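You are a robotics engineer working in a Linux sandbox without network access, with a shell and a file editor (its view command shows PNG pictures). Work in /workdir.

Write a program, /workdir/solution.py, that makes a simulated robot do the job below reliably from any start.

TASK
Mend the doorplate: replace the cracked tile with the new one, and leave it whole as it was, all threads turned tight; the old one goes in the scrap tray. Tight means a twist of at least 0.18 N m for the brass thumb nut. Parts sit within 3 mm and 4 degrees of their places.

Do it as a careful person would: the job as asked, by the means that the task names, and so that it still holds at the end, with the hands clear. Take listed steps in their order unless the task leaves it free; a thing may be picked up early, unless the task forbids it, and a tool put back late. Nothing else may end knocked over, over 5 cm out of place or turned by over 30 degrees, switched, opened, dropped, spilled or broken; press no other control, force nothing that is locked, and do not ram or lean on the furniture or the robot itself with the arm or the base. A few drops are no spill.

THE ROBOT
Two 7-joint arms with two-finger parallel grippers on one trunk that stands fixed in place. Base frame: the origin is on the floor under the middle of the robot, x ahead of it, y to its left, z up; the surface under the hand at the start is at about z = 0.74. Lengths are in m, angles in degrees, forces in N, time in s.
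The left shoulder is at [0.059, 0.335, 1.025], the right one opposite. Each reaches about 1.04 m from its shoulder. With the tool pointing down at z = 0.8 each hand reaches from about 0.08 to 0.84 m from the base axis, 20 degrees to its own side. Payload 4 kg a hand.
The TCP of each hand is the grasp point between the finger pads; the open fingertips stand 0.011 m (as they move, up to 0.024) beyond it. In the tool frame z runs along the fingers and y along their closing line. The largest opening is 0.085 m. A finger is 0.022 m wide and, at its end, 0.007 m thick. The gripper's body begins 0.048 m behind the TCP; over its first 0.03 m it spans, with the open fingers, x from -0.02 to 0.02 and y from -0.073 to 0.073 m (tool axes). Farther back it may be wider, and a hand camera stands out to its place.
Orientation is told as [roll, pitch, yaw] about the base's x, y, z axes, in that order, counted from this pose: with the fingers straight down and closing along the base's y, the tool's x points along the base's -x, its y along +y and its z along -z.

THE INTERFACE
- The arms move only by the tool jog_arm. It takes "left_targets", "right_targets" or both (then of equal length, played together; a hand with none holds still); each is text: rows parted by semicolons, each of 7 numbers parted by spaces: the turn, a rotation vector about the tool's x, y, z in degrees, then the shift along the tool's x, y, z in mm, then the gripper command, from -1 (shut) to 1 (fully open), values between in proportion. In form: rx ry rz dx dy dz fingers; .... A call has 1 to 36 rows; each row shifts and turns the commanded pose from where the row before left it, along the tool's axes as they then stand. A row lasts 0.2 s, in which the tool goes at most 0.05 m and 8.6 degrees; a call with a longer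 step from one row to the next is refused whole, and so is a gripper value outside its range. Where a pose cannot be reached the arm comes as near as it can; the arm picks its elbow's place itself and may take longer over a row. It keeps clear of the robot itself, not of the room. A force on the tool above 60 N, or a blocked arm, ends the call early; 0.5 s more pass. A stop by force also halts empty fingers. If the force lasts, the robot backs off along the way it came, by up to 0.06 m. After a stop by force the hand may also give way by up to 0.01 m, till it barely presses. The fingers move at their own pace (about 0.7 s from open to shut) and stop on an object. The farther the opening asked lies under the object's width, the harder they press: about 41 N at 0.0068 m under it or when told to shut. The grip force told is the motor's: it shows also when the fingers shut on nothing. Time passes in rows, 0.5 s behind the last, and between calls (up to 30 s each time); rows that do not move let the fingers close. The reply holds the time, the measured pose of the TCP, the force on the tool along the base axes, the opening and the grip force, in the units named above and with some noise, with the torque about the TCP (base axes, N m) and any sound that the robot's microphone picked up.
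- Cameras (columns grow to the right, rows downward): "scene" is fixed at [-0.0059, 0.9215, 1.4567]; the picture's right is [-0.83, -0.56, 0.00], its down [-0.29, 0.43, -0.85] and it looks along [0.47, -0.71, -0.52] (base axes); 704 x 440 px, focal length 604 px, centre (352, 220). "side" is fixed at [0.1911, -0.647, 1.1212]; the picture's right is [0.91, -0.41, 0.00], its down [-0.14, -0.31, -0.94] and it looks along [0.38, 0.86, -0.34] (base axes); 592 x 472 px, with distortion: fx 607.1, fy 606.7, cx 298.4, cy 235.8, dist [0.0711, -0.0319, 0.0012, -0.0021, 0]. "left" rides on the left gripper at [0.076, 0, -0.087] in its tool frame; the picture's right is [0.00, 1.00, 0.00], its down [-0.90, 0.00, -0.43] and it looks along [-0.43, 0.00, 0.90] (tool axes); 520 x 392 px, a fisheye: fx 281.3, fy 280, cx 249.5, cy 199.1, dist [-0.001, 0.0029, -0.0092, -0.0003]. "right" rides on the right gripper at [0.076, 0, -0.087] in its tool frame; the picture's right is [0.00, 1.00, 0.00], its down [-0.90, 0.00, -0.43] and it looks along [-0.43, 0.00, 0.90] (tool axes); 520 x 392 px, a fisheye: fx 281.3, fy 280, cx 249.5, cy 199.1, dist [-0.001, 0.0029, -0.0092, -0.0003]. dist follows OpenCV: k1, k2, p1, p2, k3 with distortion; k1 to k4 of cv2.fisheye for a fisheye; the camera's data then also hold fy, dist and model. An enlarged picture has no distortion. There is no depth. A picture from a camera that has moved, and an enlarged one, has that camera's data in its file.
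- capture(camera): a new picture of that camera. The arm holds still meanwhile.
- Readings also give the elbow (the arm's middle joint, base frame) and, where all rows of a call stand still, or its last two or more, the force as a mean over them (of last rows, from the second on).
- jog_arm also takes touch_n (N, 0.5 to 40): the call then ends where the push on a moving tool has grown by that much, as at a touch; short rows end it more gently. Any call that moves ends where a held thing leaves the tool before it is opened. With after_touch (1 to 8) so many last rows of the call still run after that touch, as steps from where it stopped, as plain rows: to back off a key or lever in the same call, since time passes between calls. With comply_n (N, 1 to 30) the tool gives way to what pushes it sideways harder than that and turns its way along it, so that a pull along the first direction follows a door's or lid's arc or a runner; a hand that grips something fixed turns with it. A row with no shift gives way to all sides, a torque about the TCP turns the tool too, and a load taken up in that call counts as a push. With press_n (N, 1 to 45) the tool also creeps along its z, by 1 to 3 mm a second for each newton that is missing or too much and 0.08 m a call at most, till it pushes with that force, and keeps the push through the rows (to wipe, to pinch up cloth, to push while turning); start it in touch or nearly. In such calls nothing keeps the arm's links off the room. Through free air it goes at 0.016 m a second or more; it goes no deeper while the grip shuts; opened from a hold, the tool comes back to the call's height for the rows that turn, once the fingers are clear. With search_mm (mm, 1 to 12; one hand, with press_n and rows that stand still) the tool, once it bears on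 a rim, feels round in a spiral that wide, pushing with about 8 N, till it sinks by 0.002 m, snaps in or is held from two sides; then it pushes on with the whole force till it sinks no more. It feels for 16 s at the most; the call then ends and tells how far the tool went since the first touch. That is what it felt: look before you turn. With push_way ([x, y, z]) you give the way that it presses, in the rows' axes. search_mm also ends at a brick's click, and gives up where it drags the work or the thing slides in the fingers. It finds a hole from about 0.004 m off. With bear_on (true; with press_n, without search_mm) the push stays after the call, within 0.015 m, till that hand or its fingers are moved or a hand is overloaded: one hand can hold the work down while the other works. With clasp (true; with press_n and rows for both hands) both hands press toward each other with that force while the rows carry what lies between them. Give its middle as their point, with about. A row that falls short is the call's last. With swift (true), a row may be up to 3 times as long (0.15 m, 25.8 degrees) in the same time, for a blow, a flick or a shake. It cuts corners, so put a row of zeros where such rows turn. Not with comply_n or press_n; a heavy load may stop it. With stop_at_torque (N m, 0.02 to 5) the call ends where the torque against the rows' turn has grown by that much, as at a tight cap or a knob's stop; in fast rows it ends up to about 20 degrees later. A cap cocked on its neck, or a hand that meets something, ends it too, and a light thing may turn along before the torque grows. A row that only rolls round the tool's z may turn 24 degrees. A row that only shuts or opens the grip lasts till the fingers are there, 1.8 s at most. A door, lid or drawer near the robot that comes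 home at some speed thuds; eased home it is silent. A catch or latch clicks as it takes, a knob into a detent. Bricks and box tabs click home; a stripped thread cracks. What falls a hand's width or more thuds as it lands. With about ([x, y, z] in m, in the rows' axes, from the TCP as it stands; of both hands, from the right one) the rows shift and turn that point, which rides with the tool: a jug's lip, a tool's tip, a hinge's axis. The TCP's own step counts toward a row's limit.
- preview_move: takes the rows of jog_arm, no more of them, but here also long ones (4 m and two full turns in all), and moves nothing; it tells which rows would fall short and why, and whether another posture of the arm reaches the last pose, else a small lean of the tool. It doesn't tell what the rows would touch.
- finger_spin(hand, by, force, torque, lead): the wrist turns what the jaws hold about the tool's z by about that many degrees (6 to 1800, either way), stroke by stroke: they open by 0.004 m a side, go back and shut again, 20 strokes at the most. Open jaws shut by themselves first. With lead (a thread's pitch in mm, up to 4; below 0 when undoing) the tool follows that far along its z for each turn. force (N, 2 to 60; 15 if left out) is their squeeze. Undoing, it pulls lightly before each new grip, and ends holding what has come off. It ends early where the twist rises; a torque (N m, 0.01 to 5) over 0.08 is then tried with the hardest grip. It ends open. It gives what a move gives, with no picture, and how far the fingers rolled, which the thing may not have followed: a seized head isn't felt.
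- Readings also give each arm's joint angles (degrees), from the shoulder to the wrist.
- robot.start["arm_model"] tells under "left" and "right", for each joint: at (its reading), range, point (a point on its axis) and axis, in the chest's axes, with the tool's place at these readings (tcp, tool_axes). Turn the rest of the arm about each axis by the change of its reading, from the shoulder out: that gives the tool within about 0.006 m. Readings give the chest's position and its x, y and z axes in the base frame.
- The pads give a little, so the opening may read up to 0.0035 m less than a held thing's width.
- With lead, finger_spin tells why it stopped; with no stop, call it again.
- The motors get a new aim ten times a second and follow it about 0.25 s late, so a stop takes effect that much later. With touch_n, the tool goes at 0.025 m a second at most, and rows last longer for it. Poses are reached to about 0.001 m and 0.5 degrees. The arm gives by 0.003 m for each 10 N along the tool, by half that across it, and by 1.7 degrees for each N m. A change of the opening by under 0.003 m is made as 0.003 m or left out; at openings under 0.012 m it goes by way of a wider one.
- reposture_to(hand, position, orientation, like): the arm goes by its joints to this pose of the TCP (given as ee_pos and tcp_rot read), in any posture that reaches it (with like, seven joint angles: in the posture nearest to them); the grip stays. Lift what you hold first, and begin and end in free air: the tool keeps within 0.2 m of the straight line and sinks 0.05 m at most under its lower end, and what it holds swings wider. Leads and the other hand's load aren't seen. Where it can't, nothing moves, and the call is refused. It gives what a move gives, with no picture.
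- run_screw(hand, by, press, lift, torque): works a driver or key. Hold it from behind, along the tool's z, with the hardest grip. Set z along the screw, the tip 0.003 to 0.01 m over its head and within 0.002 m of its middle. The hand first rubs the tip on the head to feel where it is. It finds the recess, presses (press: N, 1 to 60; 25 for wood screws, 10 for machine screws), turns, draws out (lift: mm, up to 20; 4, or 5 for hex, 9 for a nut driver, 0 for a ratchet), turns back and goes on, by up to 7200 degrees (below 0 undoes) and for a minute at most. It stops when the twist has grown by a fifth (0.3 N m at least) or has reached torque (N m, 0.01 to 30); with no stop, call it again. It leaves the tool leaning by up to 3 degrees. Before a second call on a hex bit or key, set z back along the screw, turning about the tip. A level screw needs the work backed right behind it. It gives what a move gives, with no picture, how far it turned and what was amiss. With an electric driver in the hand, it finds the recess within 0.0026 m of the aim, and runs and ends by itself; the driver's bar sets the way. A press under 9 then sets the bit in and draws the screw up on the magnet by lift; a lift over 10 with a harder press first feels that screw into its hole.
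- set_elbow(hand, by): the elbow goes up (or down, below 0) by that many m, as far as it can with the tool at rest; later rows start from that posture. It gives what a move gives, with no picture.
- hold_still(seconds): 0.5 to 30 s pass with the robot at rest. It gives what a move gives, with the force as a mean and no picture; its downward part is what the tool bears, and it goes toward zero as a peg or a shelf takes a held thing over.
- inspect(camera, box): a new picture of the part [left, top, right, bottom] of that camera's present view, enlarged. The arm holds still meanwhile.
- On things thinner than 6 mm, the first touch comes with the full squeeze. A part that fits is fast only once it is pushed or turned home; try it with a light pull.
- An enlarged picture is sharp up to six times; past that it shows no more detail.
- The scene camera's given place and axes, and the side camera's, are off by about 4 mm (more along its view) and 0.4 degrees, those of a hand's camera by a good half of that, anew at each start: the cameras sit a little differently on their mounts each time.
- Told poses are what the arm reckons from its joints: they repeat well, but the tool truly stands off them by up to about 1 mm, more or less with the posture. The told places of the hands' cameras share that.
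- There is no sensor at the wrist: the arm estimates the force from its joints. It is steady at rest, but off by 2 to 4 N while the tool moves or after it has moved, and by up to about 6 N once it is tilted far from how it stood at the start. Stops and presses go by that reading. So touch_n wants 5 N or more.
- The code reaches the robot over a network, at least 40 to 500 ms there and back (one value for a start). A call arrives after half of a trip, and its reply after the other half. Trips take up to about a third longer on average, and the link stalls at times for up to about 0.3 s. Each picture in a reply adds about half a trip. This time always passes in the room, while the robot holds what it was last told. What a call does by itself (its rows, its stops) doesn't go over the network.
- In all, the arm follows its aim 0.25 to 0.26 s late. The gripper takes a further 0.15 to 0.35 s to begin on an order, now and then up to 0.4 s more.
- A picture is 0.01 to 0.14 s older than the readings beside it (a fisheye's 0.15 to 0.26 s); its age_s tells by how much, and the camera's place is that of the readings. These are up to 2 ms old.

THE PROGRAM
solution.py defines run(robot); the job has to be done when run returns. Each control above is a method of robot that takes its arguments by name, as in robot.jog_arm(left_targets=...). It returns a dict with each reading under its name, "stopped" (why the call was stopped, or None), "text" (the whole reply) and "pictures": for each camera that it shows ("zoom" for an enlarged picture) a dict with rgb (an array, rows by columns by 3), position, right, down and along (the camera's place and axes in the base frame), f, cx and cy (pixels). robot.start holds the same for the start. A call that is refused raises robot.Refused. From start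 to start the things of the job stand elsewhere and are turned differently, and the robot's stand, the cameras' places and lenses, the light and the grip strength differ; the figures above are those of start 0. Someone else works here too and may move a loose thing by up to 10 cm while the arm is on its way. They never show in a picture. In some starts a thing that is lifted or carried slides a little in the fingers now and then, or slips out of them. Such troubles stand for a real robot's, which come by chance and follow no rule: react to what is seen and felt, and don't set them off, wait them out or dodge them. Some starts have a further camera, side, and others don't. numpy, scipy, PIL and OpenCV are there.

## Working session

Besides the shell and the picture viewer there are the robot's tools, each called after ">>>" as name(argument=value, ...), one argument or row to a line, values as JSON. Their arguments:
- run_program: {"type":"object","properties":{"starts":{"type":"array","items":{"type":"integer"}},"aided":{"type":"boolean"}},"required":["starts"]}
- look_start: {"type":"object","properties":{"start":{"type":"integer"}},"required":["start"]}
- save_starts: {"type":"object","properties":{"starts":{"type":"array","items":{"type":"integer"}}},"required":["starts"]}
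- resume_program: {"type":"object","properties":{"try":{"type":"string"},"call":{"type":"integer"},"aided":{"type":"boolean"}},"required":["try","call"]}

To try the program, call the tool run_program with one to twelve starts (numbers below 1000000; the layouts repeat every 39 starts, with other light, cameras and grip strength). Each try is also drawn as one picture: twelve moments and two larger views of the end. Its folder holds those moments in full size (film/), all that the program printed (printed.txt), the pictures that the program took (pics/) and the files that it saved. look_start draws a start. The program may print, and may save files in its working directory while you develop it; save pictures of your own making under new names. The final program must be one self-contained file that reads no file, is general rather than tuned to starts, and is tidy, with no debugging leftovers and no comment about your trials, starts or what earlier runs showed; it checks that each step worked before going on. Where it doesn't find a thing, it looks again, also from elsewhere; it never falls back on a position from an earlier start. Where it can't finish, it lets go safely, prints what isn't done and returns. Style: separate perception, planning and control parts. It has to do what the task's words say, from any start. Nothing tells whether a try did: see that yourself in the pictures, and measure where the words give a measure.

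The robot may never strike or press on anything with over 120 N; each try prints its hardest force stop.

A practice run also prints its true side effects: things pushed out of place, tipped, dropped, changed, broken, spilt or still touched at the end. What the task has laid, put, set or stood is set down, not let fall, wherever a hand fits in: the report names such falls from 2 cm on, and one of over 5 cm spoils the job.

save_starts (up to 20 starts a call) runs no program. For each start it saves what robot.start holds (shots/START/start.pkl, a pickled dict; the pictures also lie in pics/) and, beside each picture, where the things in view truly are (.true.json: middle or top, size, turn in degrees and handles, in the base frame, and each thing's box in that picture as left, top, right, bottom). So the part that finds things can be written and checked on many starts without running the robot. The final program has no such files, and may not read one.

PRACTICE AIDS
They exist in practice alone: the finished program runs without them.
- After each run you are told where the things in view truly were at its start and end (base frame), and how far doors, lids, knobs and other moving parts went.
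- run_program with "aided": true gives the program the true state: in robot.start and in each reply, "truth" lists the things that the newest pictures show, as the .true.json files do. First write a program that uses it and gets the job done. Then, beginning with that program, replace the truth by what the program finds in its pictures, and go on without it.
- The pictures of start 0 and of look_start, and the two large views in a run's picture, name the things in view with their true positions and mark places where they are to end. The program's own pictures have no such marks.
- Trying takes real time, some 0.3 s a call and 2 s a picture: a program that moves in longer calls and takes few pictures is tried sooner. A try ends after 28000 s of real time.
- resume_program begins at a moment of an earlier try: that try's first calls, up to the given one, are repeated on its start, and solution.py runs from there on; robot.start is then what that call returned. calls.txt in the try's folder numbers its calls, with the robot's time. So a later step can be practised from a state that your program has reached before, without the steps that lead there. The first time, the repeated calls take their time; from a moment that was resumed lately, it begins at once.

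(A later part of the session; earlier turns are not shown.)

```bash
cd /workdir; cat src/00_head.py src/10_parts.py
```

```text
"""Mend the doorplate: swap its cracked tile for the new one and screw it together again.

The file has five parts: geometry, the shapes of the parts, perception, planning and control,
followed by the job itself. Lengths are in metres and angles in degrees unless a name says
otherwise. A pose is a 4 x 4 matrix in the base frame.
"""
import copy
from contextlib import suppress
from dataclasses import dataclass, replace
from functools import cache, partial
from itertools import combinations, product

import cv2
import numpy as np
from scipy import fft, ndimage
from scipy.spatial.transform import Rotation

MM = 0.001


class Trouble(Exception):
    """A step cannot be finished."""


class Mishap(Trouble):
    """A move has gone wrong, but is worth another try."""


class Slipped(Mishap):
    """The part is not in the fingers; `pose` tells where it left them, if it was in them."""

    def __init__(self, message, pose=None):
        super().__init__(message)
        self.pose = pose


class Blocked(Mishap):
    """The hand met something, or could not get where it was sent."""


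# ======================================================================================
# Geometry
# ======================================================================================

def rotation(vector):
    return cv2.Rodrigues(np.radians(vector, dtype=float))[0]


def pose_at(position=(0, 0, 0), yaw=0.0, tilt=(0, 0)):
    """The pose that is turned by `yaw` about z, then tilted by a level rotation vector."""
    pose = np.eye(4)
    pose[:3, :3] = rotation((*tilt, 0)) @ rotation((0, 0, yaw))
    pose[:3, 3] = position
    return pose


def tilt_of(pose):
    axis = np.array([-pose[1, 2], pose[0, 2]])
    size = np.linalg.norm(axis)
    return axis / max(size, 1e-9) * np.degrees(np.arctan2(size, pose[2, 2]))


def yaw_of(pose):
    level = pose_at(tilt=-tilt_of(pose)) @ pose
    return bearing(level[:2, 0])


def bearing(vector):
    return np.degrees(np.arctan2(vector[1], vector[0]))


def heading(angle):
    return np.array([np.cos(np.radians(angle)), np.sin(np.radians(angle))])


def nearest(angle, to, period=360):
    """The angle plus the whole number of periods that brings it nearest to `to`."""
    return angle + period * round((to - angle) / period)


def moved(pose, shift, turn=(0, 0, 0)):
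    """The pose shifted along the base axes and turned about its own origin."""
    result = pose.copy()
    result[:3, :3] = rotation(turn) @ pose[:3, :3]
    result[:3, 3] += shift
    return result


def raised(pose, height):
    return moved(pose, (0, 0, height))


def transform(pose, points):
    return np.asarray(points) @ pose[:3, :3].T + pose[:3, 3]


def gap(a, b):
    """The level distance between two poses."""
    return np.linalg.norm(a[:2, 3] - b[:2, 3])


def angle_between(a, b):
    return np.degrees(np.arccos(np.clip((np.sum(a[:3, :3] * b[:3, :3]) - 1) / 2, -1, 1)))


def differs(a, b, distance=8 * MM, angle=8):
    return np.linalg.norm(a[:3, 3] - b[:3, 3]) > distance or angle_between(a, b) > angle


def leans(pose):
    return pose[2, 2] < np.cos(np.radians(20))


def fallen(pose):
    """Whether a part in this pose lies on its side or its back."""
    return pose[2, 2] < 0.6


def box(xs, ys, zs):
    return np.array([(x, y, z) for x in xs for y in ys for z in zs])


# ======================================================================================
# Shapes. A part's origin is under its middle, with x along the plate and y up the digits.
# A hand's origin is its TCP, with z up the fingers, y across them and the camera towards -x.
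# ======================================================================================

BRIGHT = np.array([1, 1, 1]) / 3        # weights of red, green and blue by which a part
WARM = np.array([1, 0, -1]) / 1.5       # stands out from what lies around it
RED = np.array([1, -1, 0]) / 1.5
EITHER = np.zeros(3)                    # for edges that may be of any contrast

TABLE_Z = 0.74
BACK_TOP = 16 * MM                      # heights over the plate's underside
STUD_TOP = 44 * MM
POCKETS_X = (-49 * MM, 0, 49 * MM)
STUDS_X = (-91 * MM, 91 * MM)
BARS_X = (-24.5 * MM, 24.5 * MM)        # of the frame, between its windows
BAR_WIDTH = 11 * MM
THREAD_PITCH = 1 * MM
THREAD_TURNS = 6
NUT_FLATS = 45                          # the pads lie well on the knurl at every such turn
TRAY_FLOOR = 4 * MM


@dataclass(eq=False)
class Outline:
    """The upright wall of a polygon: points along it, and normals that point out of the material."""
    points: np.ndarray
    normals: np.ndarray
    bottom: float
    top: float
    colour: np.ndarray
    taper: float            # how far its foot stands back from its top
    edges: tuple            # which of its edges show
    slack: float            # how exactly it follows the part


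@dataclass(eq=False)
class Part:
    name: str
    size: tuple             # length, width, height
    symmetry: int           # the turn that leaves its look unchanged; 0 for a round part
    outlines: list          # the outlines by which it is measured
    rough: list = None      # those by which it is found, where they differ
    tumbled: list = None    # those by which it is measured on its side or its back
    held: list = None       # and those by which it is measured between the fingers
    seat: float = 0.0       # how high over the plate's underside it belongs
    tips: float = 0.0       # how high over its underside the fingertips hold it; 0 if it is never lifted
    aside: tuple = (0, 0)   # how far along the hand's axes it is held off to bare its seat

    @property
    def middle(self):
        return np.array([0, 0, self.size[2] / 2])

    def seat_at(self, x):
        return pose_at((x, 0, self.seat))

    def hull(self, pose, margin=0.0):
        x, y, z = np.array(self.size) / 2 + margin
        return transform(pose, box((-x, x), (-y, y), (-z, z)) + self.middle)

    def depth(self, pose, points):
        """How far the deepest of the points lies inside it."""
        inside = np.array(self.size) / 2 - np.abs((points - pose[:3, 3]) @ pose[:3, :3] - self.middle)
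        return inside.min(1).max()

    def extent(self, direction):
        """Its size along one of its own directions."""
        x, y, z = np.abs(direction) * self.size
        return (x + y if self.symmetry else np.hypot(x, y)) + z

    def lowest(self, pose):
        return transform(pose, self.middle)[2] - self.extent(pose[2, :3]) / 2

    def tipped(self, pose, tilt):
        """The pose turned about the part's middle by a level rotation vector."""
        return moved(pose @ pose_at(self.middle), 0, (*tilt, 0)) @ pose_at(-self.middle)

    def rest(self, pose):
        """Its pose when it lies on the origin with the same side up as in the given pose."""
        over = nearest(0, np.degrees(np.arccos(np.clip(pose[2, 2], -1, 1))), 90)
        spin = bearing(pose[2, :2]) * (over == 90)
        turn = pose_at(tilt=(0, -over)) @ pose_at(yaw=-nearest(0, spin, 90) if self.symmetry else -spin)
        return pose_at((0, 0, self.extent(turn[2, :3]) / 2)) @ turn @ pose_at(-self.middle)

    def footing(self, pose):
        """The frame under the part's middle on whatever it lies on."""
        return pose @ np.linalg.inv(self.rest(pose))

    def levelled(self, pose, z):
        """Its pose when it lies flat at height z, with the same side up."""
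        footing = self.footing(pose)
        return pose_at([*footing[:2, 3], z], yaw_of(footing)) @ self.rest(pose)


def outline(corners_mm, bottom_mm, top_mm, colour, step_mm=2.0, taper_mm=0.0, edges=('rim', 'foot'), slack_mm=0.1):
    """Samples a polygon whose corners run anticlockwise round material, or clockwise round a hole."""
    corners = np.array(corners_mm, float)
    points, normals = [], []
    for start, end in zip(corners, np.roll(corners, -1, axis=0)):
        length = np.linalg.norm(end - start)
        count = max(1, round(length / step_mm))
        for share in (np.arange(count) + 0.5) / count:
            points.append(start + share * (end - start))
            normals.append(np.array([end[1] - start[1], start[0] - end[0]]) / length)
    return Outline(np.array(points) * MM, np.array(normals), bottom_mm * MM, top_mm * MM, colour,
                   taper_mm * MM, edges, slack_mm * MM)


def rectangle(length, width, x=0.0):
    return [(x + length / 2 * a, width / 2 * b) for a, b in ((1, -1), (1, 1), (-1, 1), (-1, -1))]


def circle(diameter, x=0.0, count=48):
    return [(x, 0) + diameter / 2 / np.cos(np.pi / count) * heading(360 * k / count) for k in range(count)]


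def frame_edges(seat_mm):
    walls = (seat_mm + 0.4, seat_mm + 8, WARM, 3)
    windows = [outline(rectangle(38, 42, x / MM)[::-1], *walls, edges=('rim',)) for x in POCKETS_X]
    return [outline(rectangle(214, 58), *walls), *windows]


ZIGZAG = [(144.9, -48), (128.9, -32), (149.9, -16), (131.3, 0), (149.6, 16), (130.8, 32), (147.2, 48)]
SEVEN = [(-8.2, -16.6), (-2.4, -16.6), (10.5, 14.6), (10.5, 16.5), (-10.65, 16.5), (-10.65, 7.15),
         (-8.6, 7.15), (-7.5, 11.05), (5.5, 11.05)]

BACK_EDGE = outline(ZIGZAG + [(-x, -y) for x, y in ZIGZAG], 0, 16, -BRIGHT, 3)
SPACER_EDGES = [outline(circle(18, x / MM), 25, 25, WARM) for x in STUDS_X]
DIGIT_EDGE = outline(SEVEN, 13, 13, -WARM, 1)
NUT_FACE = [outline(circle(24.1), 15, 15, EITHER), outline(circle(6.4, count=24), 15, 15, EITHER)]
NUT_KNURL = outline(circle(25.3), 5.2, 14.4, EITHER, slack_mm=0.2)
NUT_BODY = [replace(NUT_KNURL, colour=WARM, edges=('rim', 'foot', 'sides')),
            outline(circle(17), 0, 2.9, EITHER, edges=('foot', 'sides')),
            NUT_FACE[1], outline(circle(6.4, count=24), 0, 0, EITHER)]
TILE_EDGE = outline(rectangle(44.2, 50.2), 0.7, 12.3, BRIGHT)
TILE_BODY = [outline(rectangle(44.2, 50.2), 0.3, 12.7, BRIGHT, edges=('rim', 'foot', 'sides'), slack_mm=0.2),
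             outline(rectangle(43.4, 49.4), 0, 0, BRIGHT, slack_mm=0.2)]

PLATE = Part('doorplate', (0.3, 0.096, BACK_TOP), 180, [BACK_EDGE, *frame_edges(25)])
BARE_PLATE = replace(PLATE, outlines=[BACK_EDGE, *SPACER_EDGES])
STUD = Part('stud', (0.008, 0.008, STUD_TOP), 0, [outline(circle(4, count=24), 44, 44, EITHER)])
FRAME = Part('tile frame', (0.214, 0.058, 0.008), 180, frame_edges(0), seat=25 * MM, tips=1.5 * MM, aside=(0, 0.045))
NEW_TILE = Part('new tile', (0.044, 0.05, 0.013), 360, [DIGIT_EDGE, TILE_EDGE],
                tumbled=TILE_BODY, seat=12 * MM, tips=6 * MM)
OLD_TILE = replace(NEW_TILE, name='cracked tile')
OTHER_TILE = replace(NEW_TILE, name='sound tile', tips=0)
DIGIT = replace(NEW_TILE, name='digit', outlines=[DIGIT_EDGE])
TILE_ON_EDGE = Part('tile on its edge', (0.047, 0.013, 0.047), 180, [outline(rectangle(47, 13), 47, 47, BRIGHT)])
NUT = Part('thumb nut', (0.025, 0.025, 0.015), 0, [*NUT_FACE, NUT_KNURL], [outline(circle(25.5), 5, 14, WARM)],
           NUT_BODY, NUT_FACE, seat=33 * MM, tips=6 * MM, aside=(0.02, 0))
COLLAR = replace(NUT, name='collar', outlines=[outline(circle(17), 15, 15, EITHER, slack_mm=0.2)])
TRAY = Part('scrap tray', (0.12, 0.11, 0.024), 180,
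            [outline(rectangle(120, 110), 1, 24, RED, 4, taper_mm=2.5, slack_mm=0.8)])

FINGER_WIDTH = 22 * MM
FULL_OPENING = 85 * MM


def finger_reach(opening):
    """How far the fingertips stand beyond the TCP; they swing on links as they shut."""
    return np.sqrt(0.0575 ** 2 - (0.037 - (FULL_OPENING - opening) / 2) ** 2) - 0.033


def gripper_solids(pose, opening):
    """Convex solids that cover the gripper as its own camera sees it."""
    solids = [box((-0.024, 0.024), (-0.075, 0.075), (0.046, 0.08))]
    for side in (-1, 1):
        inner, tip = side * (opening / 2 - 0.0005), -finger_reach(opening) - 0.001
        solids.append(box((-0.012, 0.012), (inner, inner + side * 0.016), (tip, tip + 0.04)))
        solids.append(np.vstack([box((-0.015, 0.015), (inner, inner + side * 0.03), (tip + 0.04,)),
                                 box((-0.021, 0.021), (side * 0.012, side * 0.08), (0.05,))]))
    return [transform(pose, solid) for solid in solids]


@cache
def gripper_points(opening):
    """Points on the fingers, the body, the camera and the wrist: what could run into something."""
    fingers = [box(np.linspace(-0.5, 0.5, 5) * FINGER_WIDTH,
                   np.outer((-1, 1), (opening / 2, opening / 2 + 7 * MM + up / 4)).ravel(),
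                   (up - finger_reach(opening),)) for up in np.arange(0, 0.031, 0.005)]
    return np.vstack([*fingers, box((-0.02, 0.02), np.linspace(-0.073, 0.073, 19), (0.048, 0.056, 0.064, 0.072)),
                      box((-0.1, -0.06), (-0.025, 0, 0.025), (0.07, 0.11)),
                      box((-0.045, 0.045), (-0.045, 0, 0.045), (0.11, 0.17, 0.23))])
```

```bash
cd /workdir; cat src/50_job.py
```

```text
# ======================================================================================
# The job
# ======================================================================================

WORK_AREA = (0.6, -0.05), 0.55                  # the middle and the radius of what the hands can reach
LEDGES = np.array([0, BACK_TOP, NUT.seat])      # how high over the table a dropped part may lie


class Bench:
    """What is known of the things on the table, and the ways of looking that keep it up to date."""

    def __init__(self, robot):
        self.robot = robot
        self.hands = {side: Hand(robot, side) for side in SIDES}
        self.cameras = {name: Camera(picture) for name, picture in robot.start['pictures'].items() if name not in SIDES}
        self.active = None
        self.z = TABLE_Z
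        self.table = None
        self.plate = None
        self.plate_home = None
        self.fitted = {}            # the parts on the plate, with their poses in its frame
        self.loose = {}             # the other things, with the poses in which they were last seen

    @property
    def plate_shape(self):
        """The plate with its frame, unless that is known to be off its seat."""
        seat = self.plate @ FRAME.seat_at(0)
        frame = turned_like(FRAME, self.loose.get(FRAME, seat), seat)
        return BARE_PLATE if differs(frame, seat, 5 * MM, 5) else PLATE

    def others(self, part):
        things = {PLATE: self.plate, **{other: self.plate @ seat for other, seat in self.fitted.items()}, **self.loose}
        return {other: pose for other, pose in things.items() if other is not part}

    def lookalikes(self, part):
        """The other tiles, or the other nuts, with their poses."""
        others = self.others(part) if part.tumbled else {}
        return [(other, pose) for other, pose in others.items() if other.size == part.size]

    def twins(self, part):
        """Solids that cover the things that the part could be taken for."""
        return [other.hull(pose) for other, pose in self.lookalikes(part) if other.tips]

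    def make_room(self, hand):
        if self.active is not hand:
            for other in self.hands.values():
                if other is not hand or self.active is None:
                    other.rest()
            self.active = hand

    def use(self, hand):
        """Gives the bench to this hand."""
        self.make_room(hand)
        if not hand.calibrated and self.table:
            self.calibrate(hand)

    def travel(self, hand, goal):
        self.make_room(hand)
        height = self.z + 0.085
        if hand.part:
            height = self.z + CARRY_HEIGHT + hand.pose[2, 3] - hand.part.lowest(hand.part_pose)
        elif leans(hand.aim) and angle_between(hand.aim, goal) > 20:
            hand.rest()
        hand.travel(goal, height)

    def look(self, name, points=None, hidden=()):
        """A view from the named camera, with the given solids and whatever its hand holds masked out."""
        if name in self.cameras:
            return View(take_picture(self.robot, name, self.cameras[name], points), hidden=hidden)
        hand = self.hands[name]
        return hand.look(points, [*hidden, hand.part.hull(hand.part_pose, 2 * MM)] if hand.part else hidden)

    def viewpoints(self, hand, pose, height):
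        """Takes the hand over the pose and yields at three yaws, so that no glare spoils every view."""
        place = within_reach(hand.side, pose_at([*pose[:2, 3], self.z + height]))[:3, 3]
        way = 1 if hand.yaw < middle_yaw(hand.side, hand.aim[:3, 3]) else -1
        for turn in (-120, 0, 120):
            self.travel(hand, pose_at(place, middle_yaw(hand.side, place) + way * turn))
            yield

    def inspect(self, name, part, guess, hidden, play):
        """The part's pose in an enlarged view, or None.

        What is not at table height is only a picture of the part. What lies inside another tile or nut is that
        other one; and a fallen tile, which shows no digit to be told by, must not even lie behind another.
        """
        view = self.look(name, part.hull(guess, 0.018), hidden)
        pose = measure(view, part, guess, play)
        if pose is None or not -0.012 < part.lowest(pose) - self.z < 0.055:
            return None
        middle = transform(pose, [part.middle])
        for other, at in self.lookalikes(part):
            view.hide(other.hull(at))
            if other.depth(at, middle) > -4 * MM:
                return None
        return pose if not fallen(pose) or view.sees(view.project(middle[None])) else None

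    def scan(self, name, part, middle, reach, heights, hidden, play=None):
        """Looks over an area for the part, then at the likely places enlarged; yields what it makes of each."""
        whole, taken = self.look(name, hidden=hidden), [pose for _, pose in self.lookalikes(part)]
        for guess in likely_places(whole, part, middle, reach, self.z + np.array(heights), taken):
            yield self.inspect(name, part, guess, hidden, play)

    def search(self, part, heights=(0,), hidden=(), play=None):
        """Yields where on the whole table the part seems to be: to each camera as it stands, then from elsewhere."""
        def sweeps():
            yield from ('right', *self.cameras, 'left')
            for hand in self.hands.values():
                if self.active in (None, hand) or not self.active.part:
                    self.use(hand)
                    for x, y in ((0.45, 0.05), (0.5, 0.3)):
                        for _ in self.viewpoints(hand, pose_at((x, y * SIDES[hand.side], 0)), 0.29):
                            yield hand.side
                    hand.rest()
            yield from self.cameras

        yield from upright_first(pose for name in sweeps()
                                 for pose in self.scan(name, part, *WORK_AREA, heights, hidden, play))
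        raise Trouble(f'the {part.name} is nowhere to be seen')

    def sightings(self, hand, part, guess, play=None):
        """Yields where the part seems to be: at the guess, there or near there from other sides, or anywhere."""
        def from_other_sides():
            for _ in self.viewpoints(hand, guess, 0.15):
                yield self.inspect(hand.side, part, guess, twins, play)
                yield from self.scan(hand.side, part, guess[:2, 3], 0.2, heights, twins)

        twins, heights = self.twins(part), LEDGES if part.tips else (0,)
        for looks in ([self.inspect(hand.side, part, guess, twins, play)], from_other_sides()):
            for pose in upright_first(looks):
                yield turned_like(part, pose, guess)
        for pose in self.search(part, heights, twins):
            self.use(hand)
            yield turned_like(part, pose, guess)

    def see(self, hand, part, play=None, wary=False):
        """Looks where a loose thing lies now and returns its pose; a surprise must hold good from three sides."""
        guess = self.loose[part]
        for pose in self.sightings(hand, part, guess, play):
            surprise = wary or np.abs(part.hull(pose) - part.hull(guess))[:, 2].max() > 2.5 * MM
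            if not surprise or (part.symmetry and not fallen(pose)):
                break
            views = [self.look(hand.side, part.hull(pose, 0.025), self.twins(part))
                     for _ in self.viewpoints(hand, pose, 0.12)]
            found = triangulate(views, part, pose, self.z + LEDGES)
            if found.support > LIKELY and PLATE.depth(self.plate, transform(found.pose, [part.middle])) < 2 * MM:
                pose = turned_like(part, found.pose, guess)
                break
        if np.linalg.norm(tilt_of(part.footing(pose))) < 3:
            pose = part.levelled(pose, part.footing(pose)[2, 3])
        self.loose[part] = raised(pose, max(self.z - part.lowest(pose), 0))
        return self.loose[part]

    def see_plate(self, hand):
        self.plate = PLATE.levelled(next(self.sightings(hand, self.plate_shape, self.plate)), self.z)

    def see_seated(self, hand, part, seat, play=SEATED):
        """Looks at the plate and at a part that has been left at a pose in its frame; returns the part's pose."""
        self.loose[part] = self.plate @ seat
        self.see_plate(hand)
        self.loose[part] = self.plate @ seat
        return self.see(hand, part, play)

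    def plate_stayed(self, hand):
        """Looks at the plate; if someone has moved it, it is to be left there."""
        before = self.plate
        self.see_plate(hand)
        if differs(before, self.plate):
            self.plate_home = self.plate @ np.linalg.inv(before) @ self.plate_home
        return not differs(before, self.plate)

    def approach_plate(self, hand, hover):
        """Brings the hand to a pose in the plate's frame and sees that the plate is still there."""
        self.use(hand)
        for _ in range(3):
            self.travel(hand, within_reach(hand.side, self.plate @ hover))
            if self.plate_stayed(hand):
                return
        raise Trouble('the doorplate does not stay put')

    def calibrate(self, hand):
        """Finds how the hand's camera sits, from views of the plate from three sides; returns the views."""
        for _ in range(3):
            views = [hand.look() for _ in self.viewpoints(hand, self.plate, 0.13)]
            play = LYING if self.table else (*LYING[:2], 5 * MM, *LYING[3:])
            found = fit(views, self.plate_shape, self.plate, play, 8 * MM, calibrate=True)
            if found.support > SURE:
                hand.camera.mount, hand.calibrated = found.mount, True
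                self.plate = PLATE.levelled(found.pose, self.z)
                return views
            self.see_plate(hand)
        raise Trouble(f'the {hand.side} camera gives no steady view of the doorplate')


class Handler:
    """Picks parts up and puts them down, and goes after those that move or slip."""

    def __init__(self, bench):
        self.bench = bench
        self.misses = []

    def planner(self, part):
        return Planner(part, self.bench.table, self.bench.others(part), self.misses)

    def bring(self, part, taker, deliver, arrived, goal=None):
        """Works till the part is seen in a pose that `arrived` accepts.

        `deliver` gets it there once the hand `taker` holds it plainly. A part that this hand cannot take so
        is first moved, or turned over, by whichever hand can.
        """
        bench, trouble, patience = self.bench, None, 40
        self.misses.clear()
        while patience > 0:
            patience -= 5 if isinstance(trouble, Blocked) else 1
            hand = bench.active
            try:
                if trouble:
                    self.recover(hand, part, trouble)
                    trouble = None
                elif hand.part and hand is taker and not hand.grasp.steps:
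                    deliver()
                elif hand.part:
                    self.park(hand, taker)
                elif arrived(bench.loose[part]):
                    return
                else:
                    self.pick_up(part, taker, goal)
            except Mishap as error:
                trouble = error
        raise Trouble(f'the {part.name} could not be brought to its place')

    def recover(self, hand, part, trouble):
        print(f'Trying again, because {trouble}.')
        bench = self.bench
        if isinstance(trouble, Blocked):
            hand.rest()
            return
        if trouble.pose is not None:
            bench.loose[part] = part.levelled(trouble.pose, bench.z)
        self.withdraw(hand)
        bench.see(hand, part, wary=True)

    def pick_up(self, part, taker, goal):
        """Looks at the part from over the best grasp and takes it, unless it proves to lie elsewhere."""
        bench, guess = self.bench, self.bench.loose[part]
        side, grasp = self.planner(part).grasp(taker.side, guess, goal)
        hand = bench.hands[side]
        bench.use(hand)
        self.misses.append(guess @ grasp.hand)
        hand.opening = grasp.opening
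        bench.travel(hand, backed_off(guess @ grasp.hand, LOOK_HEIGHT))
        if not differs(guess, bench.see(hand, part)):
            self.reach_down(hand, part, bench.loose[part] @ grasp.hand)
            hand.shut_on(part, grasp)
        self.misses.pop()
        if hand.part:
            self.lift(hand)

    def reach_down(self, hand, part, goal):
        self.bench.travel(hand, backed_off(goal, 0.03))
        if hand.feel(goal) > 2.5 * MM:
            raise Slipped(f'the fingers met something on their way down to the {part.name}')

    def lift(self, hand):
        height = max(self.bench.z + CARRY_HEIGHT - hand.part.lowest(hand.part_pose), 0.015)
        hand.go(raised(hand.aim, height), 6 * MM)
        self.bench.loose[hand.part] = hand.part_pose

    def withdraw(self, hand):
        """Opens the fingers and draws them back."""
        with suppress(Mishap):      # a part that has just slipped may stop the arm once more
            if hand.part or hand.opening < hand.width - 1 * MM:
                hand.let_go()
            hand.move(backed_off(hand.aim, 0.02), 10 * MM)
        hand.move(within_reach(hand.side, raised(hand.aim, max(self.bench.z + 0.09 - hand.aim[2, 3], 0.02))))

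    def carry_over(self, hand, place):
        above = raised(place, self.bench.z + CARRY_HEIGHT - hand.part.lowest(place))
        self.bench.travel(hand, within_reach(hand.side, above @ np.linalg.inv(hand.hold)))

    def see_hold(self, hand, points=()):
        """Measures how the part lies in the fingers; returns the view, which shows the points too."""
        view = hand.look(np.vstack([hand.part.hull(hand.part_pose, 4 * MM), *points]))
        pose = measure(view, hand.part, hand.part_pose, HELD, least=LIKELY)
        if pose is not None:
            hand.hold = np.linalg.inv(hand.pose) @ pose
        view.hide(hand.part.hull(hand.part_pose, 1 * MM))
        return view

    def set_down(self, hand, place):
        """Lowers the held part till it stands; lets go only if that is at the height of the place."""
        part, plain = hand.part, not hand.grasp.steps
        self.carry_over(hand, place)
        if plain:
            self.see_hold(hand)
        goal = place @ np.linalg.inv(hand.hold)
        hand.go(raised(goal, 0.035))
        if not -3 * MM < hand.lower_to(goal) < (3 if plain else 10) * MM:
            self.lift(hand)
            return False
        self.withdraw(hand)
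        self.bench.loose[part] = place
        self.bench.see(hand, part)
        return True

    def park(self, hand, taker):
        """Sets the held part down on bare table, where the hand `taker` can take it well."""
        part = hand.part
        place = self.planner(part).parking(hand.side, hand.grasp, hand.pose, taker.side)
        if not self.set_down(hand, place):
            self.bench.table.strike_out(part, part.footing(place))

    def fit_in(self, hand, seat, entry):
        """Lowers the held part into its seat on the plate, which it enters `entry` higher up, and lets go."""
< truncated lines 315-336 >
...))[:3, :2] @ part.aside
            if part is FRAME:
                aside *= np.sign(aside @ (shoulder(hand.side) - place[:3, 3]))
            self.carry_over(hand, moved(place, aside))
            nearby = transform(moved(hand.pose, -aside), box((-0.11, 0), (-0.056, 0.056), (0,)))
            nearby[:, 2] = bench.z + BACK_TOP
            view = self.see_hold(hand, [nearby])
            found = fit([view], bench.plate_shape, bench.plate, KNOWN)
            if found.support > 0.5:
                bench.plate = PLATE.levelled(found.pose, bench.z)
                place = pose_at((found.pose @ seat)[:3, 3], yaw_of(found.pose @ seat))
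                return place if part.symmetry else raised(find_stud(view, raised(place, -seat[2, 3])), seat[2, 3])
            if bench.plate_stayed(hand):
                return bench.plate @ seat
        raise Trouble('the doorplate does not stay put')


class Job:
    """The steps of the repair. Each one looks first and checks its result."""

    def __init__(self, robot):
        self.bench = Bench(robot)
        self.handler = Handler(self.bench)
        self.hand = None            # the hand that works at the plate
        self.pocket = None          # the seat of the seven, in the plate's frame
        self.nuts = {replace(NUT, name=f'{name} thumb nut'): NUT.seat_at(x)
                     for name, x in zip(('left', 'right'), STUDS_X)}
        self.bench.fitted = {FRAME: FRAME.seat_at(0), **self.nuts, **{replace(STUD): STUD.seat_at(x) for x in STUDS_X}}

    def steps(self):
        return [('finding the things', self.survey),
                ('measuring the doorplate', self.study_plate),
                *[(f'taking off the {nut.name}', partial(self.take_off_nut, nut)) for nut in self.nuts],
                ('taking off the frame', self.take_off_frame),
                ('putting the cracked tile in the scrap tray', self.scrap_old_tile),
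                ('fitting the new tile', self.fit_new_tile),
                ('fitting the frame', self.fit_frame),
                *[(f'fitting the {nut.name}', partial(self.fit_nut, nut)) for nut in self.nuts],
                *[(f'tightening the {nut.name}', partial(self.tighten_nut, nut)) for nut in self.nuts],
                ('leaving the doorplate where it lay', self.put_plate_back)]

    def perform(self, step):
        """Does a step; if the arm is held up on its way, once more from the arm's usual posture."""
        try:
            step()
        except Blocked as trouble:
            print(f'Trying again, because {trouble}.')
            for hand in self.bench.hands.values():
                hand.rest()
            step()

    def survey(self):
        bench = self.bench
        bench.plate = PLATE.levelled(next(bench.search(PLATE)), bench.z)
        bench.loose[TRAY] = TRAY.levelled(next(bench.search(TRAY)), bench.z)
        bench.loose[NEW_TILE] = next(bench.search(NEW_TILE, (8 * MM,), [PLATE.hull(bench.plate)], LOOSE))
        spans = {side: span(side, bench.plate[:3, 3]) for side in SIDES}
        self.hand = bench.hands['right' if spans['right'] < UPRIGHT_REACH else min(spans, key=spans.get)]

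    def study_plate(self):
        """Calibrates the camera, feels how high the plate lies, reads its digits and maps the table."""
        bench, hand = self.bench, self.hand
        wide = [View(bench.robot.start['pictures'][side], hidden=gripper_solids(other.start, FULL_OPENING))
                for side, other in bench.hands.items()]
        bench.use(hand)
        views = bench.calibrate(hand)
        self.feel_height()
        found = fit(views, PLATE, bench.plate, (*LYING[:2], 0.1 * MM, 0.03, 0.03, 5), 8 * MM, calibrate=True)
        hand.camera.mount = found.mount
        views = [view.mounted(found.mount) for view in views]
        bench.plate, seven = find_seven(views, PLATE.levelled(found.pose, bench.z))
        bench.plate_home = bench.plate
        bench.table = Table(views + wide, bench.plate)
        bench.fitted.update({OLD_TILE if x == seven else replace(OTHER_TILE): OLD_TILE.seat_at(x) for x in POCKETS_X})
        self.pocket = bench.fitted[OLD_TILE]

    def feel_height(self):
        """Sets the fingertips on the plate's back, on both sides of the frame."""
        bench, hand = self.bench, self.hand
        hand.set_opening(0.075)
        goal = bench.plate @ self.easiest(pose_at((0, 0, BACK_TOP + finger_reach(0.075))))
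        if stretch(hand.side, raised(goal, LOOK_HEIGHT)) > ARM_LENGTH:
            return
        bench.travel(hand, raised(goal, 0.035))
        error = hand.lower_to(goal, 10 * MM)
        hand.go(raised(goal, LOOK_HEIGHT))
        if abs(error) < 8 * MM:
            bench.z += error
            bench.plate = raised(bench.plate, error)

    def easiest(self, local):
        """Of a hand pose in the plate's frame and the same turned by half, the one that twists the wrist less."""
        choices = (local, local @ pose_at(yaw=180))
        return min(choices, key=lambda pose: twist_of(self.hand.side, self.bench.plate @ pose))

    def slide_plate(self, goal):
        """Draws the plate over the table by its frame, to the pose that the function `goal` gives."""
        bench, hand = self.bench, self.hand
        local = self.easiest(FRAME.seat_at(0) @ plain_grasp(FRAME).hand)
        hand.opening = 0.075
        bench.approach_plate(hand, backed_off(local, LOOK_HEIGHT))
        with suppress(Mishap):
            self.handler.reach_down(hand, FRAME, bench.plate @ local)
            hand.set_opening(FRAME.size[1] - SQUEEZE)
            bench.plate = goal()
            hand.go(bench.plate @ local, 8 * MM)
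        self.handler.withdraw(hand)
        bench.see_plate(hand)

    def draw_plate_near(self):
        bench, side = self.bench, self.hand.side

        def too_far(plate, reach=UPRIGHT_REACH - 0.015):
            return np.inf if span(side, transform(plate, box(STUDS_X, (0,), (0,)))).max() > reach else 0

        if too_far(bench.plate, UPRIGHT_REACH + 0.01):
            planner = Planner(PLATE, bench.table, bench.loose)
            self.slide_plate(lambda: planner.spot(bench.plate, [yaw_of(bench.plate)], too_far))

    def force_nut(self, nut, start, turn, tries):
        """Leans on the seated nut and calls `turn` till that succeeds; returns its result and the hand's pose.

        The wrist begins `start` off its middle. If the plate turns along, the hand leans harder the next time.
        """
        bench, hand = self.bench, self.hand
        press = FIRM_PRESS
        for _ in range(tries):
            self.draw_plate_near()
            position = (bench.plate @ self.nuts[nut])[:3, 3]
            yaw = nearest(0, middle_yaw(hand.side, position) + start - yaw_of(bench.plate), NUT_FLATS)
            local = self.nuts[nut] @ plain_grasp(nut, yaw).hand
            hand.opening = NUT_OPENING + 5 * MM
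            bench.approach_plate(hand, backed_off(local, LOOK_HEIGHT))
            grip = bench.plate @ local
            with suppress(Mishap):
                self.handler.reach_down(hand, nut, grip)
                grip_nut(hand, press)
                result = turn(hand)
                wind(hand, hand.yaw, grip[2, 3])
                plate = measure(bench.look(hand.side), PLATE, bench.plate, reach=0.08)
                if plate is not None and differs(bench.plate, plate, 0.03, 15):
                    bench.plate = plate
                    press = min(press + FIRM_PRESS / 2, 2.5 * FIRM_PRESS)
                elif result:
                    return result, grip
            self.handler.withdraw(hand)
        raise Trouble(f'the {nut.name} does not turn as it should')

    def take_off_nut(self, nut):
        """Unscrews the nut and lays it on the table. If it drops back on its stud, the thread may have caught it."""
        bench, hand, seat = self.bench, self.hand, self.nuts[nut]

        def on_stud(pose):
            return gap(pose, bench.plate @ seat) < 3 * MM

        bench.fitted.pop(nut, None)
        for _ in range(4):
            _, grip = self.force_nut(nut, -160, loosen, 4)
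            bench.loose[nut] = bench.plate @ seat
            with suppress(Mishap):
                self.free_nut(nut, grip[2, 3])
            if not hand.part:
                self.handler.withdraw(hand)
                bench.see_seated(hand, nut, seat, None)
            self.put_aside(nut, unless=on_stud)
            if not on_stud(bench.loose[nut]):
                return
        raise Trouble(f'the {nut.name} stays on its stud')

    def free_nut(self, nut, height):
        """Undoes the loose nut and lifts it off its stud, unless the plate comes up with it."""
        bench, hand = self.bench, self.hand
        done = FIRST_TURN
        for wanted in 360 * (THREAD_TURNS + np.array([0.75, 2, 4])):
            unscrew(hand, height, done, wanted)
            hand.shut_on(nut, plain_grasp(nut))
            hand.go(raised(hand.aim, 0.015), 4 * MM)
            plate = measure(bench.look(hand.side), PLATE, bench.plate, LOOSE)
            if plate is None or (plate @ self.nuts[nut])[2, 3] < bench.z + nut.seat + 5 * MM:
                return
            hand.go(raised(hand.aim, -0.015), 4 * MM)
            hand.let_go()
            done = wanted
        raise Trouble(f'the {nut.name} does not come off its stud')

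    def put_aside(self, part, unless=lambda pose: False):
        def done(pose):
            return unless(pose) or (not leans(pose) and pose[2, 3] < self.bench.z + 4 * MM)

        self.handler.bring(part, self.hand, partial(self.handler.park, self.hand, self.hand), done)

    def release(self, part):
        """Looks at the plate from over a part that only lies on it, and counts that part as loose."""
        bench = self.bench
        hover = backed_off(self.easiest(bench.fitted[part] @ plain_grasp(part).hand), LOOK_HEIGHT)
        bench.approach_plate(self.hand, hover)
        bench.loose[part] = bench.plate @ bench.fitted.pop(part)

    def take_off_frame(self):
        self.release(FRAME)
        self.put_aside(FRAME)

    def scrap_old_tile(self):
        bench, handler, hand = self.bench, self.handler, self.hand
        self.release(OLD_TILE)
        spans = {side: span(side, bench.loose[TRAY][:3, 3]) for side in SIDES}
        if spans[hand.side] > UPRIGHT_REACH - 0.1:
            hand = bench.hands[min(spans, key=spans.get)]

        def deliver():
            guess = bench.loose[TRAY]
            twist = hand.yaw - middle_yaw(hand.side, guess[:3, 3])
            yaw = yaw_of(hand.part_pose) + np.clip(twist, -150, 150) - twist
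            handler.carry_over(hand, pose_at(guess[:3, 3], yaw))
            tray = bench.see(hand, TRAY)
            if gap(guess, tray) < 0.02:
                place = pose_at([*tray[:2, 3], bench.z + TRAY_FLOOR], yaw)
                beyond = span(hand.side, place[:3, 3]) - UPRIGHT_REACH
                handler.set_down(hand, drawn_in(hand.side, place, np.clip(beyond, 0, 0.018)))

        def in_tray(pose):
            footing = OLD_TILE.footing(pose)
            return (not leans(footing) and footing[2, 3] < bench.z + 0.012 and gap(footing, bench.loose[TRAY]) < 0.05
                    and gap(footing, bench.see(bench.active, TRAY)) < 0.05)

        handler.bring(OLD_TILE, hand, deliver, in_tray)

    def seat(self, part, seat, entry, tolerance=(2.5 * MM, 3)):
        """Brings a loose part to a pose in the plate's frame, which it enters `entry` higher up."""
        bench, hand = self.bench, self.hand

        def deliver():
            turn = 0 if part.symmetry else yaw_of(self.easiest(seat) @ hand.hold)
            self.handler.fit_in(hand, seat @ pose_at(yaw=turn), entry)

        def seated(pose):
            return not differs(turned_like(part, pose, bench.plate @ seat), bench.plate @ seat, *tolerance)

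        self.handler.bring(part, hand, deliver, seated, bench.plate @ seat if part.symmetry else None)

    def fit_part(self, part, seat, rim):
        self.seat(part, seat, rim - part.seat)
        del self.bench.loose[part]
        self.bench.fitted[part] = seat

    def fit_new_tile(self):
        self.fit_part(NEW_TILE, self.pocket, BACK_TOP)

    def fit_frame(self):
        self.fit_part(FRAME, FRAME.seat_at(0), STUD_TOP)

    def fit_nut(self, nut):
        """Sets the nut on its stud and runs it down to the frame."""
        bench, handler, hand, seat = self.bench, self.handler, self.hand, self.nuts[nut]
        thread_start = raised(seat, THREAD_TURNS * THREAD_PITCH)
        for _ in range(3):
            self.draw_plate_near()
            self.seat(nut, thread_start, STUD_TOP - thread_start[2, 3], (4 * MM, 10))
            grip = pose_at([*bench.loose[nut][:2, 3], bench.z + nut.seat], hand.yaw) @ plain_grasp(nut).hand
            turns = (bench.loose[nut][2, 3] - bench.z - nut.seat) / THREAD_PITCH
            turns = THREAD_TURNS if turns > THREAD_TURNS - 1 else turns - 1
            with suppress(Mishap):
                hand.opening = NUT_OPENING
                handler.reach_down(hand, nut, raised(grip, turns * THREAD_PITCH))
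                run_down(hand, grip[2, 3], turns)
            handler.withdraw(hand)
            if not differs(bench.see_seated(hand, nut, seat), bench.plate @ seat, 3 * MM, 5):
                del bench.loose[nut]
                bench.fitted[nut] = seat
                return
        raise Trouble(f'the {nut.name} does not run down its thread')

    def tighten_nut(self, nut):
        twist, _ = self.force_nut(nut, 45, tighten, 16)
        print(f'The {nut.name} is tightened with {twist:.2f} N m.')
        self.handler.withdraw(self.hand)
        self.bench.see_plate(self.hand)

    def put_plate_back(self):
        bench = self.bench
        for _ in range(2):
            if differs(bench.plate_home, bench.plate, 1.5 * MM, 1.5):
                self.slide_plate(lambda: bench.plate_home)

    def finish(self):
        """Sets down whatever is still held and takes the hands away."""
        bench, handler = self.bench, self.handler
        for hand in bench.hands.values():
            with suppress(Trouble, bench.robot.Refused):
                if hand.part and hand.part.lowest(hand.part_pose) > bench.z + STUD_TOP:
                    handler.park(hand, hand)
            with suppress(Trouble, bench.robot.Refused):
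                if hand.part:
                    hand.feel(raised(hand.aim, bench.z - hand.part.lowest(hand.part_pose)))
                if hand.aim[2, 3] < bench.z + 0.08:
                    handler.withdraw(hand)
            with suppress(Trouble, bench.robot.Refused):
                hand.rest()


def run(robot):
    job = Job(robot)
    steps = job.steps()
    try:
        while steps:
            job.perform(steps[0][1])
            steps.pop(0)
        print('The doorplate is mended.')
    except (Trouble, robot.Refused) as trouble:
        print(f'Stopped because {trouble}. Not done: ' + ', '.join(name for name, _ in steps) + '.')
    job.finish()
```

```bash
cd /workdir; sed -n 312,340p src/50_job.py; cat src/40_control.py
```

```text
    def fit_in(self, hand, seat, entry):
        """Lowers the held part into its seat on the plate, which it enters `entry` higher up, and lets go."""
        part = hand.part
        for nudge in ((0, 0), (0, 0), (0, 0), (0.6, 0), (-0.6, 0), (0, 0.6), (0, -0.6), (1.1, 0), (-1.1, 0)):
            goal = self.take_aim(hand, seat) @ pose_at([*np.multiply(nudge, MM), 0]) @ np.linalg.inv(hand.hold)
            hand.go(raised(goal, entry + 10 * MM))
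            hand.go(raised(goal, entry + 3 * MM), 3 * MM)
            short = hand.lower_to(goal)
            if short > entry / 2 and not part.symmetry:
                hand.wiggle(0.7 * MM)
                short = hand.lower_to(goal)
            if abs(short) < min(0.65 * entry, 4 * MM):
                self.withdraw(hand)
                self.bench.see_seated(hand, part, seat)
                return
            self.lift(hand)
        raise Trouble(f'the {part.name} does not go into its place')

    def take_aim(self, hand, seat):
        """Holds the part by its seat and measures both in one picture; returns the seat's pose."""
        bench, part = self.bench, hand.part
        for _ in range(3):
            place = bench.plate @ seat
            aside = (place @ np.linalg.inv(hand.hold))[:3, :2] @ part.aside
            if part is FRAME:
                aside *= np.sign(aside @ (shoulder(hand.side) - place[:3, 3]))
            self.carry_over(hand, moved(place, aside))
            nearby = transform(moved(hand.pose, -aside), box((-0.11, 0), (-0.056, 0.056), (0,)))
# ======================================================================================
# Control
# ======================================================================================

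TOOL_AXES = np.diag([-1.0, 1.0, -1.0])      # the robot's tool axes in the hand's frame
SQUEEZE = 8 * MM                            # shutting this far under a part's width gives the full grip
USUAL_POSTURE = [0, -4, 0, 120, 0, 64, 0]   # elbow up, wrist in the middle of its range
ELBOW_SWING = 2.2 * MM                      # how far the elbow goes round for each degree that the hand turns
MOST_ROWS = 36


class Hand:
    """One arm with its gripper and camera."""

    def __init__(self, robot, side):
        self.robot, self.side = robot, side
        self.reading = robot.start
        self.start = self.pose
        self.aim = self.pose                # the pose that the rows have led to
        self.yaw = self.measured_yaw()      # of the aim, counted without wrapping
        self.opening = FULL_OPENING
        self.camera = Camera(robot.start['pictures'][side])
        self.camera_place = np.linalg.inv(self.pose) @ self.camera.told
        self.calibrated = False
        self.part = None                    # what it holds, by which grasp, and that part's pose in the hand
        self.grasp = None
        self.hold = None

    @property
    def pose(self):
        pose = pose_at(self.reading[f'{self.side}_ee_pos'])
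        pose[:3, :3] = Rotation.from_euler('xyz', self.reading[f'{self.side}_tcp_rot'], degrees=True).as_matrix()
        return pose

    @property
    def width(self):
        return self.reading[f'{self.side}_grip_width']

    @property
    def torque(self):
        return self.reading[f'{self.side}_ft_torque'][2]

    @property
    def swivel(self):
        """How far the elbow stands outward of the upright plane through the shoulder and the wrist."""
        outward = heading(bearing(wrist(self.pose) - shoulder(self.side)) + 90 * SIDES[self.side])
        return outward @ (self.reading[f'{self.side}_elbow'] - shoulder(self.side))[:2]

    @property
    def part_pose(self):
        return self.pose @ self.hold

    def wait(self):
        self.reading = self.robot.hold_still(seconds=0.5)

    def look(self, points=None, hidden=()):
        """A view of the points, enlarged; without points, the whole view."""
        self.wait()
        self.camera.told = self.pose @ self.camera_place
        picture = take_picture(self.robot, self.side, self.camera, points)
        return View(picture, self.camera.mount, [*gripper_solids(self.pose, self.width), *hidden])

    def row_to(self, pose):
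        """The row that takes the aim to the pose, as exactly as the robot reads it."""
        step = np.linalg.inv(self.aim) @ pose
        turn = np.round(Rotation.from_matrix(step[:3, :3]).as_rotvec(degrees=True), 1)
        return self.row(turn, np.round(step[:3, 3] / MM, 1))

    def row(self, turn=(0, 0, 0), shift_mm=(0, 0, 0)):
        self.aim = self.aim @ moved(np.eye(4), np.multiply(shift_mm, MM), turn)
        return [*TOOL_AXES @ turn, *TOOL_AXES @ shift_mm, 2 * self.opening / FULL_OPENING - 1]

    def mind_elbow(self, rows):
        """Keeps the elbow from swinging out beside the robot; returns how many rows may pass till the next check."""
        sign = SIDES[self.side]
        room = max(0.31 - 0.55 * max(sign * wrist(pose)[1] for pose in (self.pose, self.aim)), 0.1)
        swings = np.maximum.accumulate(np.cumsum([sign * row[2] * ELBOW_SWING for row in rows]))
        if room > 0.21 or (swings[-1] < 0.025 and gap(self.pose, self.aim) < 0.06):
            return MOST_ROWS
        if self.swivel + swings[:2].max() > room:
            with suppress(self.robot.Refused):
                self.reading = self.robot.set_elbow(hand=self.side, by=0.3)
        return np.clip(np.searchsorted(self.swivel + swings, room), 2, MOST_ROWS)

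    def send(self, rows, **stops):
        """Plays the rows and returns whether one of the given stops ended them early."""
        stopped = None
        while rows and not stopped:
            count = self.mind_elbow(rows)
            text = ';'.join(' '.join(f'{number:.3f}' for number in row) for row in rows[:count])
            self.reading = self.robot.jog_arm(**{f'{self.side}_targets': text}, **stops)
            rows, stopped = rows[count:], self.reading['stopped']
        if stopped:
            self.take_stock(stopped, expected=bool(stops))
        self.check_hold()
        return bool(stopped)

    def take_stock(self, stopped, expected):
        """After a stop, the robot goes on from where the hand stands."""
        self.aim, self.yaw = self.pose, self.measured_yaw()
        if not expected:
            self.wait()
            self.check_hold()
            raise Blocked(f'the {self.side} hand was stopped: {stopped}')

    def measured_yaw(self):
        roll = SIDES[self.side] * self.reading[f'{self.side}_joint angles'][6]
        return nearest(yaw_of(self.pose), middle_yaw(self.side, self.pose[:3, 3]) - roll)

    def check_hold(self):
        if self.part and self.width < self.grasp.width - 5 * MM:
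            part, self.part = self.part, None
            raise Slipped(f'the {part.name} slipped out of the fingers', self.part_pose)

    def move(self, goal, step=40 * MM, **stops):
        """Goes to the goal in a straight line, turning whichever way the wrist allows."""
        middle = middle_yaw(self.side, goal[:3, 3])
        yaw = nearest(yaw_of(goal), self.yaw)
        if abs(yaw - middle) > ROLL_RANGE + (15 if abs(yaw - self.yaw) < 15 else 0):
            yaw = nearest(yaw, middle)
        start = np.array([*self.aim[:3, 3], self.yaw, *tilt_of(self.aim)])
        change = np.array([*goal[:3, 3], yaw, *tilt_of(goal)]) - start
        count = int(max(np.linalg.norm(change[:3]) / step, np.linalg.norm(change[3:]) / 8)) + 1
        ways = [start + change * (k + 1) / count for k in range(count)]
        self.yaw = yaw
        return self.send([self.row_to(pose_at(way[:3], way[3], way[4:])) for way in ways], **stops)

    def go(self, goal, step=40 * MM):
        """Moves through free air and checks that the hand got there."""
        self.move(goal, step)
        if differs(self.pose, goal, 1.5 * MM, 3):
            self.wait()
            self.aim[:3, 3] = self.pose[:3, 3]
            self.move(goal, step)
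            if differs(self.pose, goal, 8 * MM, 3):
                raise Blocked(f'the {self.side} hand cannot reach its goal')

    def travel(self, goal, height):
        """Goes up, over and down to the goal, with the TCP no lower than `height` on the way."""
        for pose in (self.aim, goal):
            if pose[2, 3] < height - 3 * MM and gap(self.aim, goal) > 10 * MM:
                self.go(raised(pose, height - pose[2, 3]))
        self.go(goal)

    def feel(self, goal, expected=0.0):
        """Creeps towards the goal till the hand touches something; returns how far short it stopped.

        The arm's sense of force errs as it moves, so a touch well before the expected one must come twice.
        """
        short = np.inf
        for _ in range(4):
            touched = self.move(goal, 2 * MM, touch_n=5)
            before, short = short, self.pose[2, 3] - goal[2, 3]
            if not touched or short < expected + 1.5 * MM or short > before - 0.7 * MM:
                break
        return short

    def lower_to(self, goal, beyond=6 * MM):
        """Feels for something to stand on at the goal; returns how far over the goal the hand stopped."""
        return self.feel(raised(goal, -beyond), beyond) - beyond

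    def wiggle(self, radius):
        """Leans lightly on what it touches and circles once, so that a chamfer can take hold."""
        centre = raised(self.aim, -1 * MM)
        turns = [moved(centre, (*radius * heading(angle), 0)) for angle in range(0, 405, 45)]
        self.send([self.row_to(pose) for pose in [centre, *turns, centre]])

    def roll(self, angle, rise=0.0, step=23.0, opening=None):
        """Turns about the fingers' axis, rising evenly; with `opening`, the fingers go there first."""
        rows = []
        if opening:
            self.opening = opening
            rows.append(self.row())
        count = int(max(abs(angle) / step, abs(rise) / (2 * MM))) + 1
        turns, rises = (np.diff(np.round(np.linspace(0, total, count + 1), 1)) for total in (angle, rise / MM))
        self.yaw += angle
        self.send(rows + [self.row((0, 0, turn), (0, 0, up)) for turn, up in zip(turns, rises)])

    def set_opening(self, opening):
        self.opening = min(opening, FULL_OPENING)
        self.send([self.row()])

    def shut_on(self, part, grasp):
        self.set_opening(grasp.width - SQUEEZE)
        if not -4.5 * MM < self.width - grasp.width < 2.5 * MM + grasp.spare:
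            raise Slipped(f'the fingers did not get hold of the {part.name}')
        self.part, self.grasp, self.hold = part, grasp, np.linalg.inv(grasp.hand)

    def let_go(self, room=14 * MM):
        self.part = None
        self.set_opening(self.width + room)

    def rest(self):
        """Draws the hand up and back, out of the other one's way, and gives the arm its usual posture."""
        place = resting_place(self.side)
        twist = np.clip(self.yaw - middle_yaw(self.side, self.aim[:3, 3]), -160, 160)
        self.move(within_reach(self.side, raised(self.aim, max(TABLE_Z + 0.16 - self.aim[2, 3], 0))))
        for share in (1, 1, 0.5, 0):
            self.move(pose_at(place, middle_yaw(self.side, place) + share * twist))
            with suppress(self.robot.Refused):
                self.reading = self.robot.reposture_to(hand=self.side, position=place.tolist(),
                                                       orientation=[0, 0, 180], like=USUAL_POSTURE)
                break
        self.aim, self.yaw = self.pose, self.measured_yaw()
        self.check_hold()


def take_picture(robot, name, camera, points=None):
    if points is None:
        return robot.capture(camera=name)['pictures'][name]
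    return robot.inspect(camera=name, box=camera.box_around(points))['pictures']['zoom']


NUT_OPENING = 35 * MM
NUT_SHUT = NUT.size[1] - SQUEEZE
FIRM_PRESS = 5.5 * MM       # the arm gives this much under the push that keeps the loose plate from turning
FIRST_TURN = 30             # by which a nut is broken loose
TIGHT = 0.22                # N m: the twist asked for, with a margin for the arm's coarse sense of torque


def stroke_end(hand, way):
    """The yaw near one end of the wrist's range at which the pads meet the nut's flats as they do now."""
    return nearest(hand.yaw, middle_yaw(hand.side, hand.aim[:3, 3]) + 160 * way, NUT_FLATS)


def wind(hand, yaw, height):
    """Turns the open fingers round the nut to a new yaw and height."""
    hand.roll(yaw - hand.yaw, height - hand.aim[2, 3], opening=NUT_OPENING)


def grip_nut(hand, press=0.0):
    """Shuts the fingers on two flats of the nut and leans on it."""
    hand.set_opening(NUT_SHUT)
    if hand.width > NUT.size[1]:
        inward = np.sign(middle_yaw(hand.side, hand.aim[:3, 3]) - hand.yaw)
        wind(hand, hand.yaw + inward * NUT_FLATS / 2, hand.aim[2, 3])
        hand.set_opening(NUT_SHUT)
    if hand.width < NUT.size[1] - 5 * MM:
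        raise Slipped('the thumb nut is not between the fingers')
    if press:
        hand.send([hand.row(shift_mm=(0, 0, -press / MM))])


def turn_nut(hand, angle, step=23.0):
    """Turns the gripped nut along its thread."""
    hand.roll(angle, angle / 360 * THREAD_PITCH, step)


def unscrew(hand, height, done, wanted):
    """Turns the nut on from `done` to `wanted` degrees off its seat, at which the TCP has the given height."""
    while done < wanted:
        wind(hand, stroke_end(hand, -1), height + min(done / 360, THREAD_TURNS) * THREAD_PITCH)
        grip_nut(hand)
        angle = min(stroke_end(hand, 1) - hand.yaw, wanted - done)
        turn_nut(hand, angle)
        done += round(angle)


def run_down(hand, height, turns):
    """Turns the nut down its thread, to just short of its seat, at which the TCP has the given height."""
    to_go, margin = round(turns * 360), 30
    while to_go > margin:
        wind(hand, stroke_end(hand, 1), height + to_go / 360 * THREAD_PITCH)
        grip_nut(hand, 1.5 * MM)
        angle = min(round(hand.yaw - stroke_end(hand, -1)), to_go - margin)
        turn_nut(hand, -angle)
        to_go -= angle


def loosen(hand):
    """Breaks the gripped nut loose."""
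    turn_nut(hand, FIRST_TURN, 5)
    return True


def tighten(hand):
    """Turns the gripped nut on by up to a quarter turn; returns the twist reached, or 0 if it is not tight yet.

    A nut that will go no farther prises the pads apart with its knurl. The twist is what the torque drops by
    when the fingers open, since the reading has an offset that changes with every move of the arm.
    """
    narrowest = hand.width
    for _ in range(9):
        turn_nut(hand, -10, 8)
        if hand.width > narrowest + 0.2 * MM:
            loaded = hand.torque
            hand.set_opening(NUT_OPENING)
            twist = loaded - hand.torque
            return twist if twist > TIGHT else 0
        narrowest = min(narrowest, hand.width)
    return 0
```

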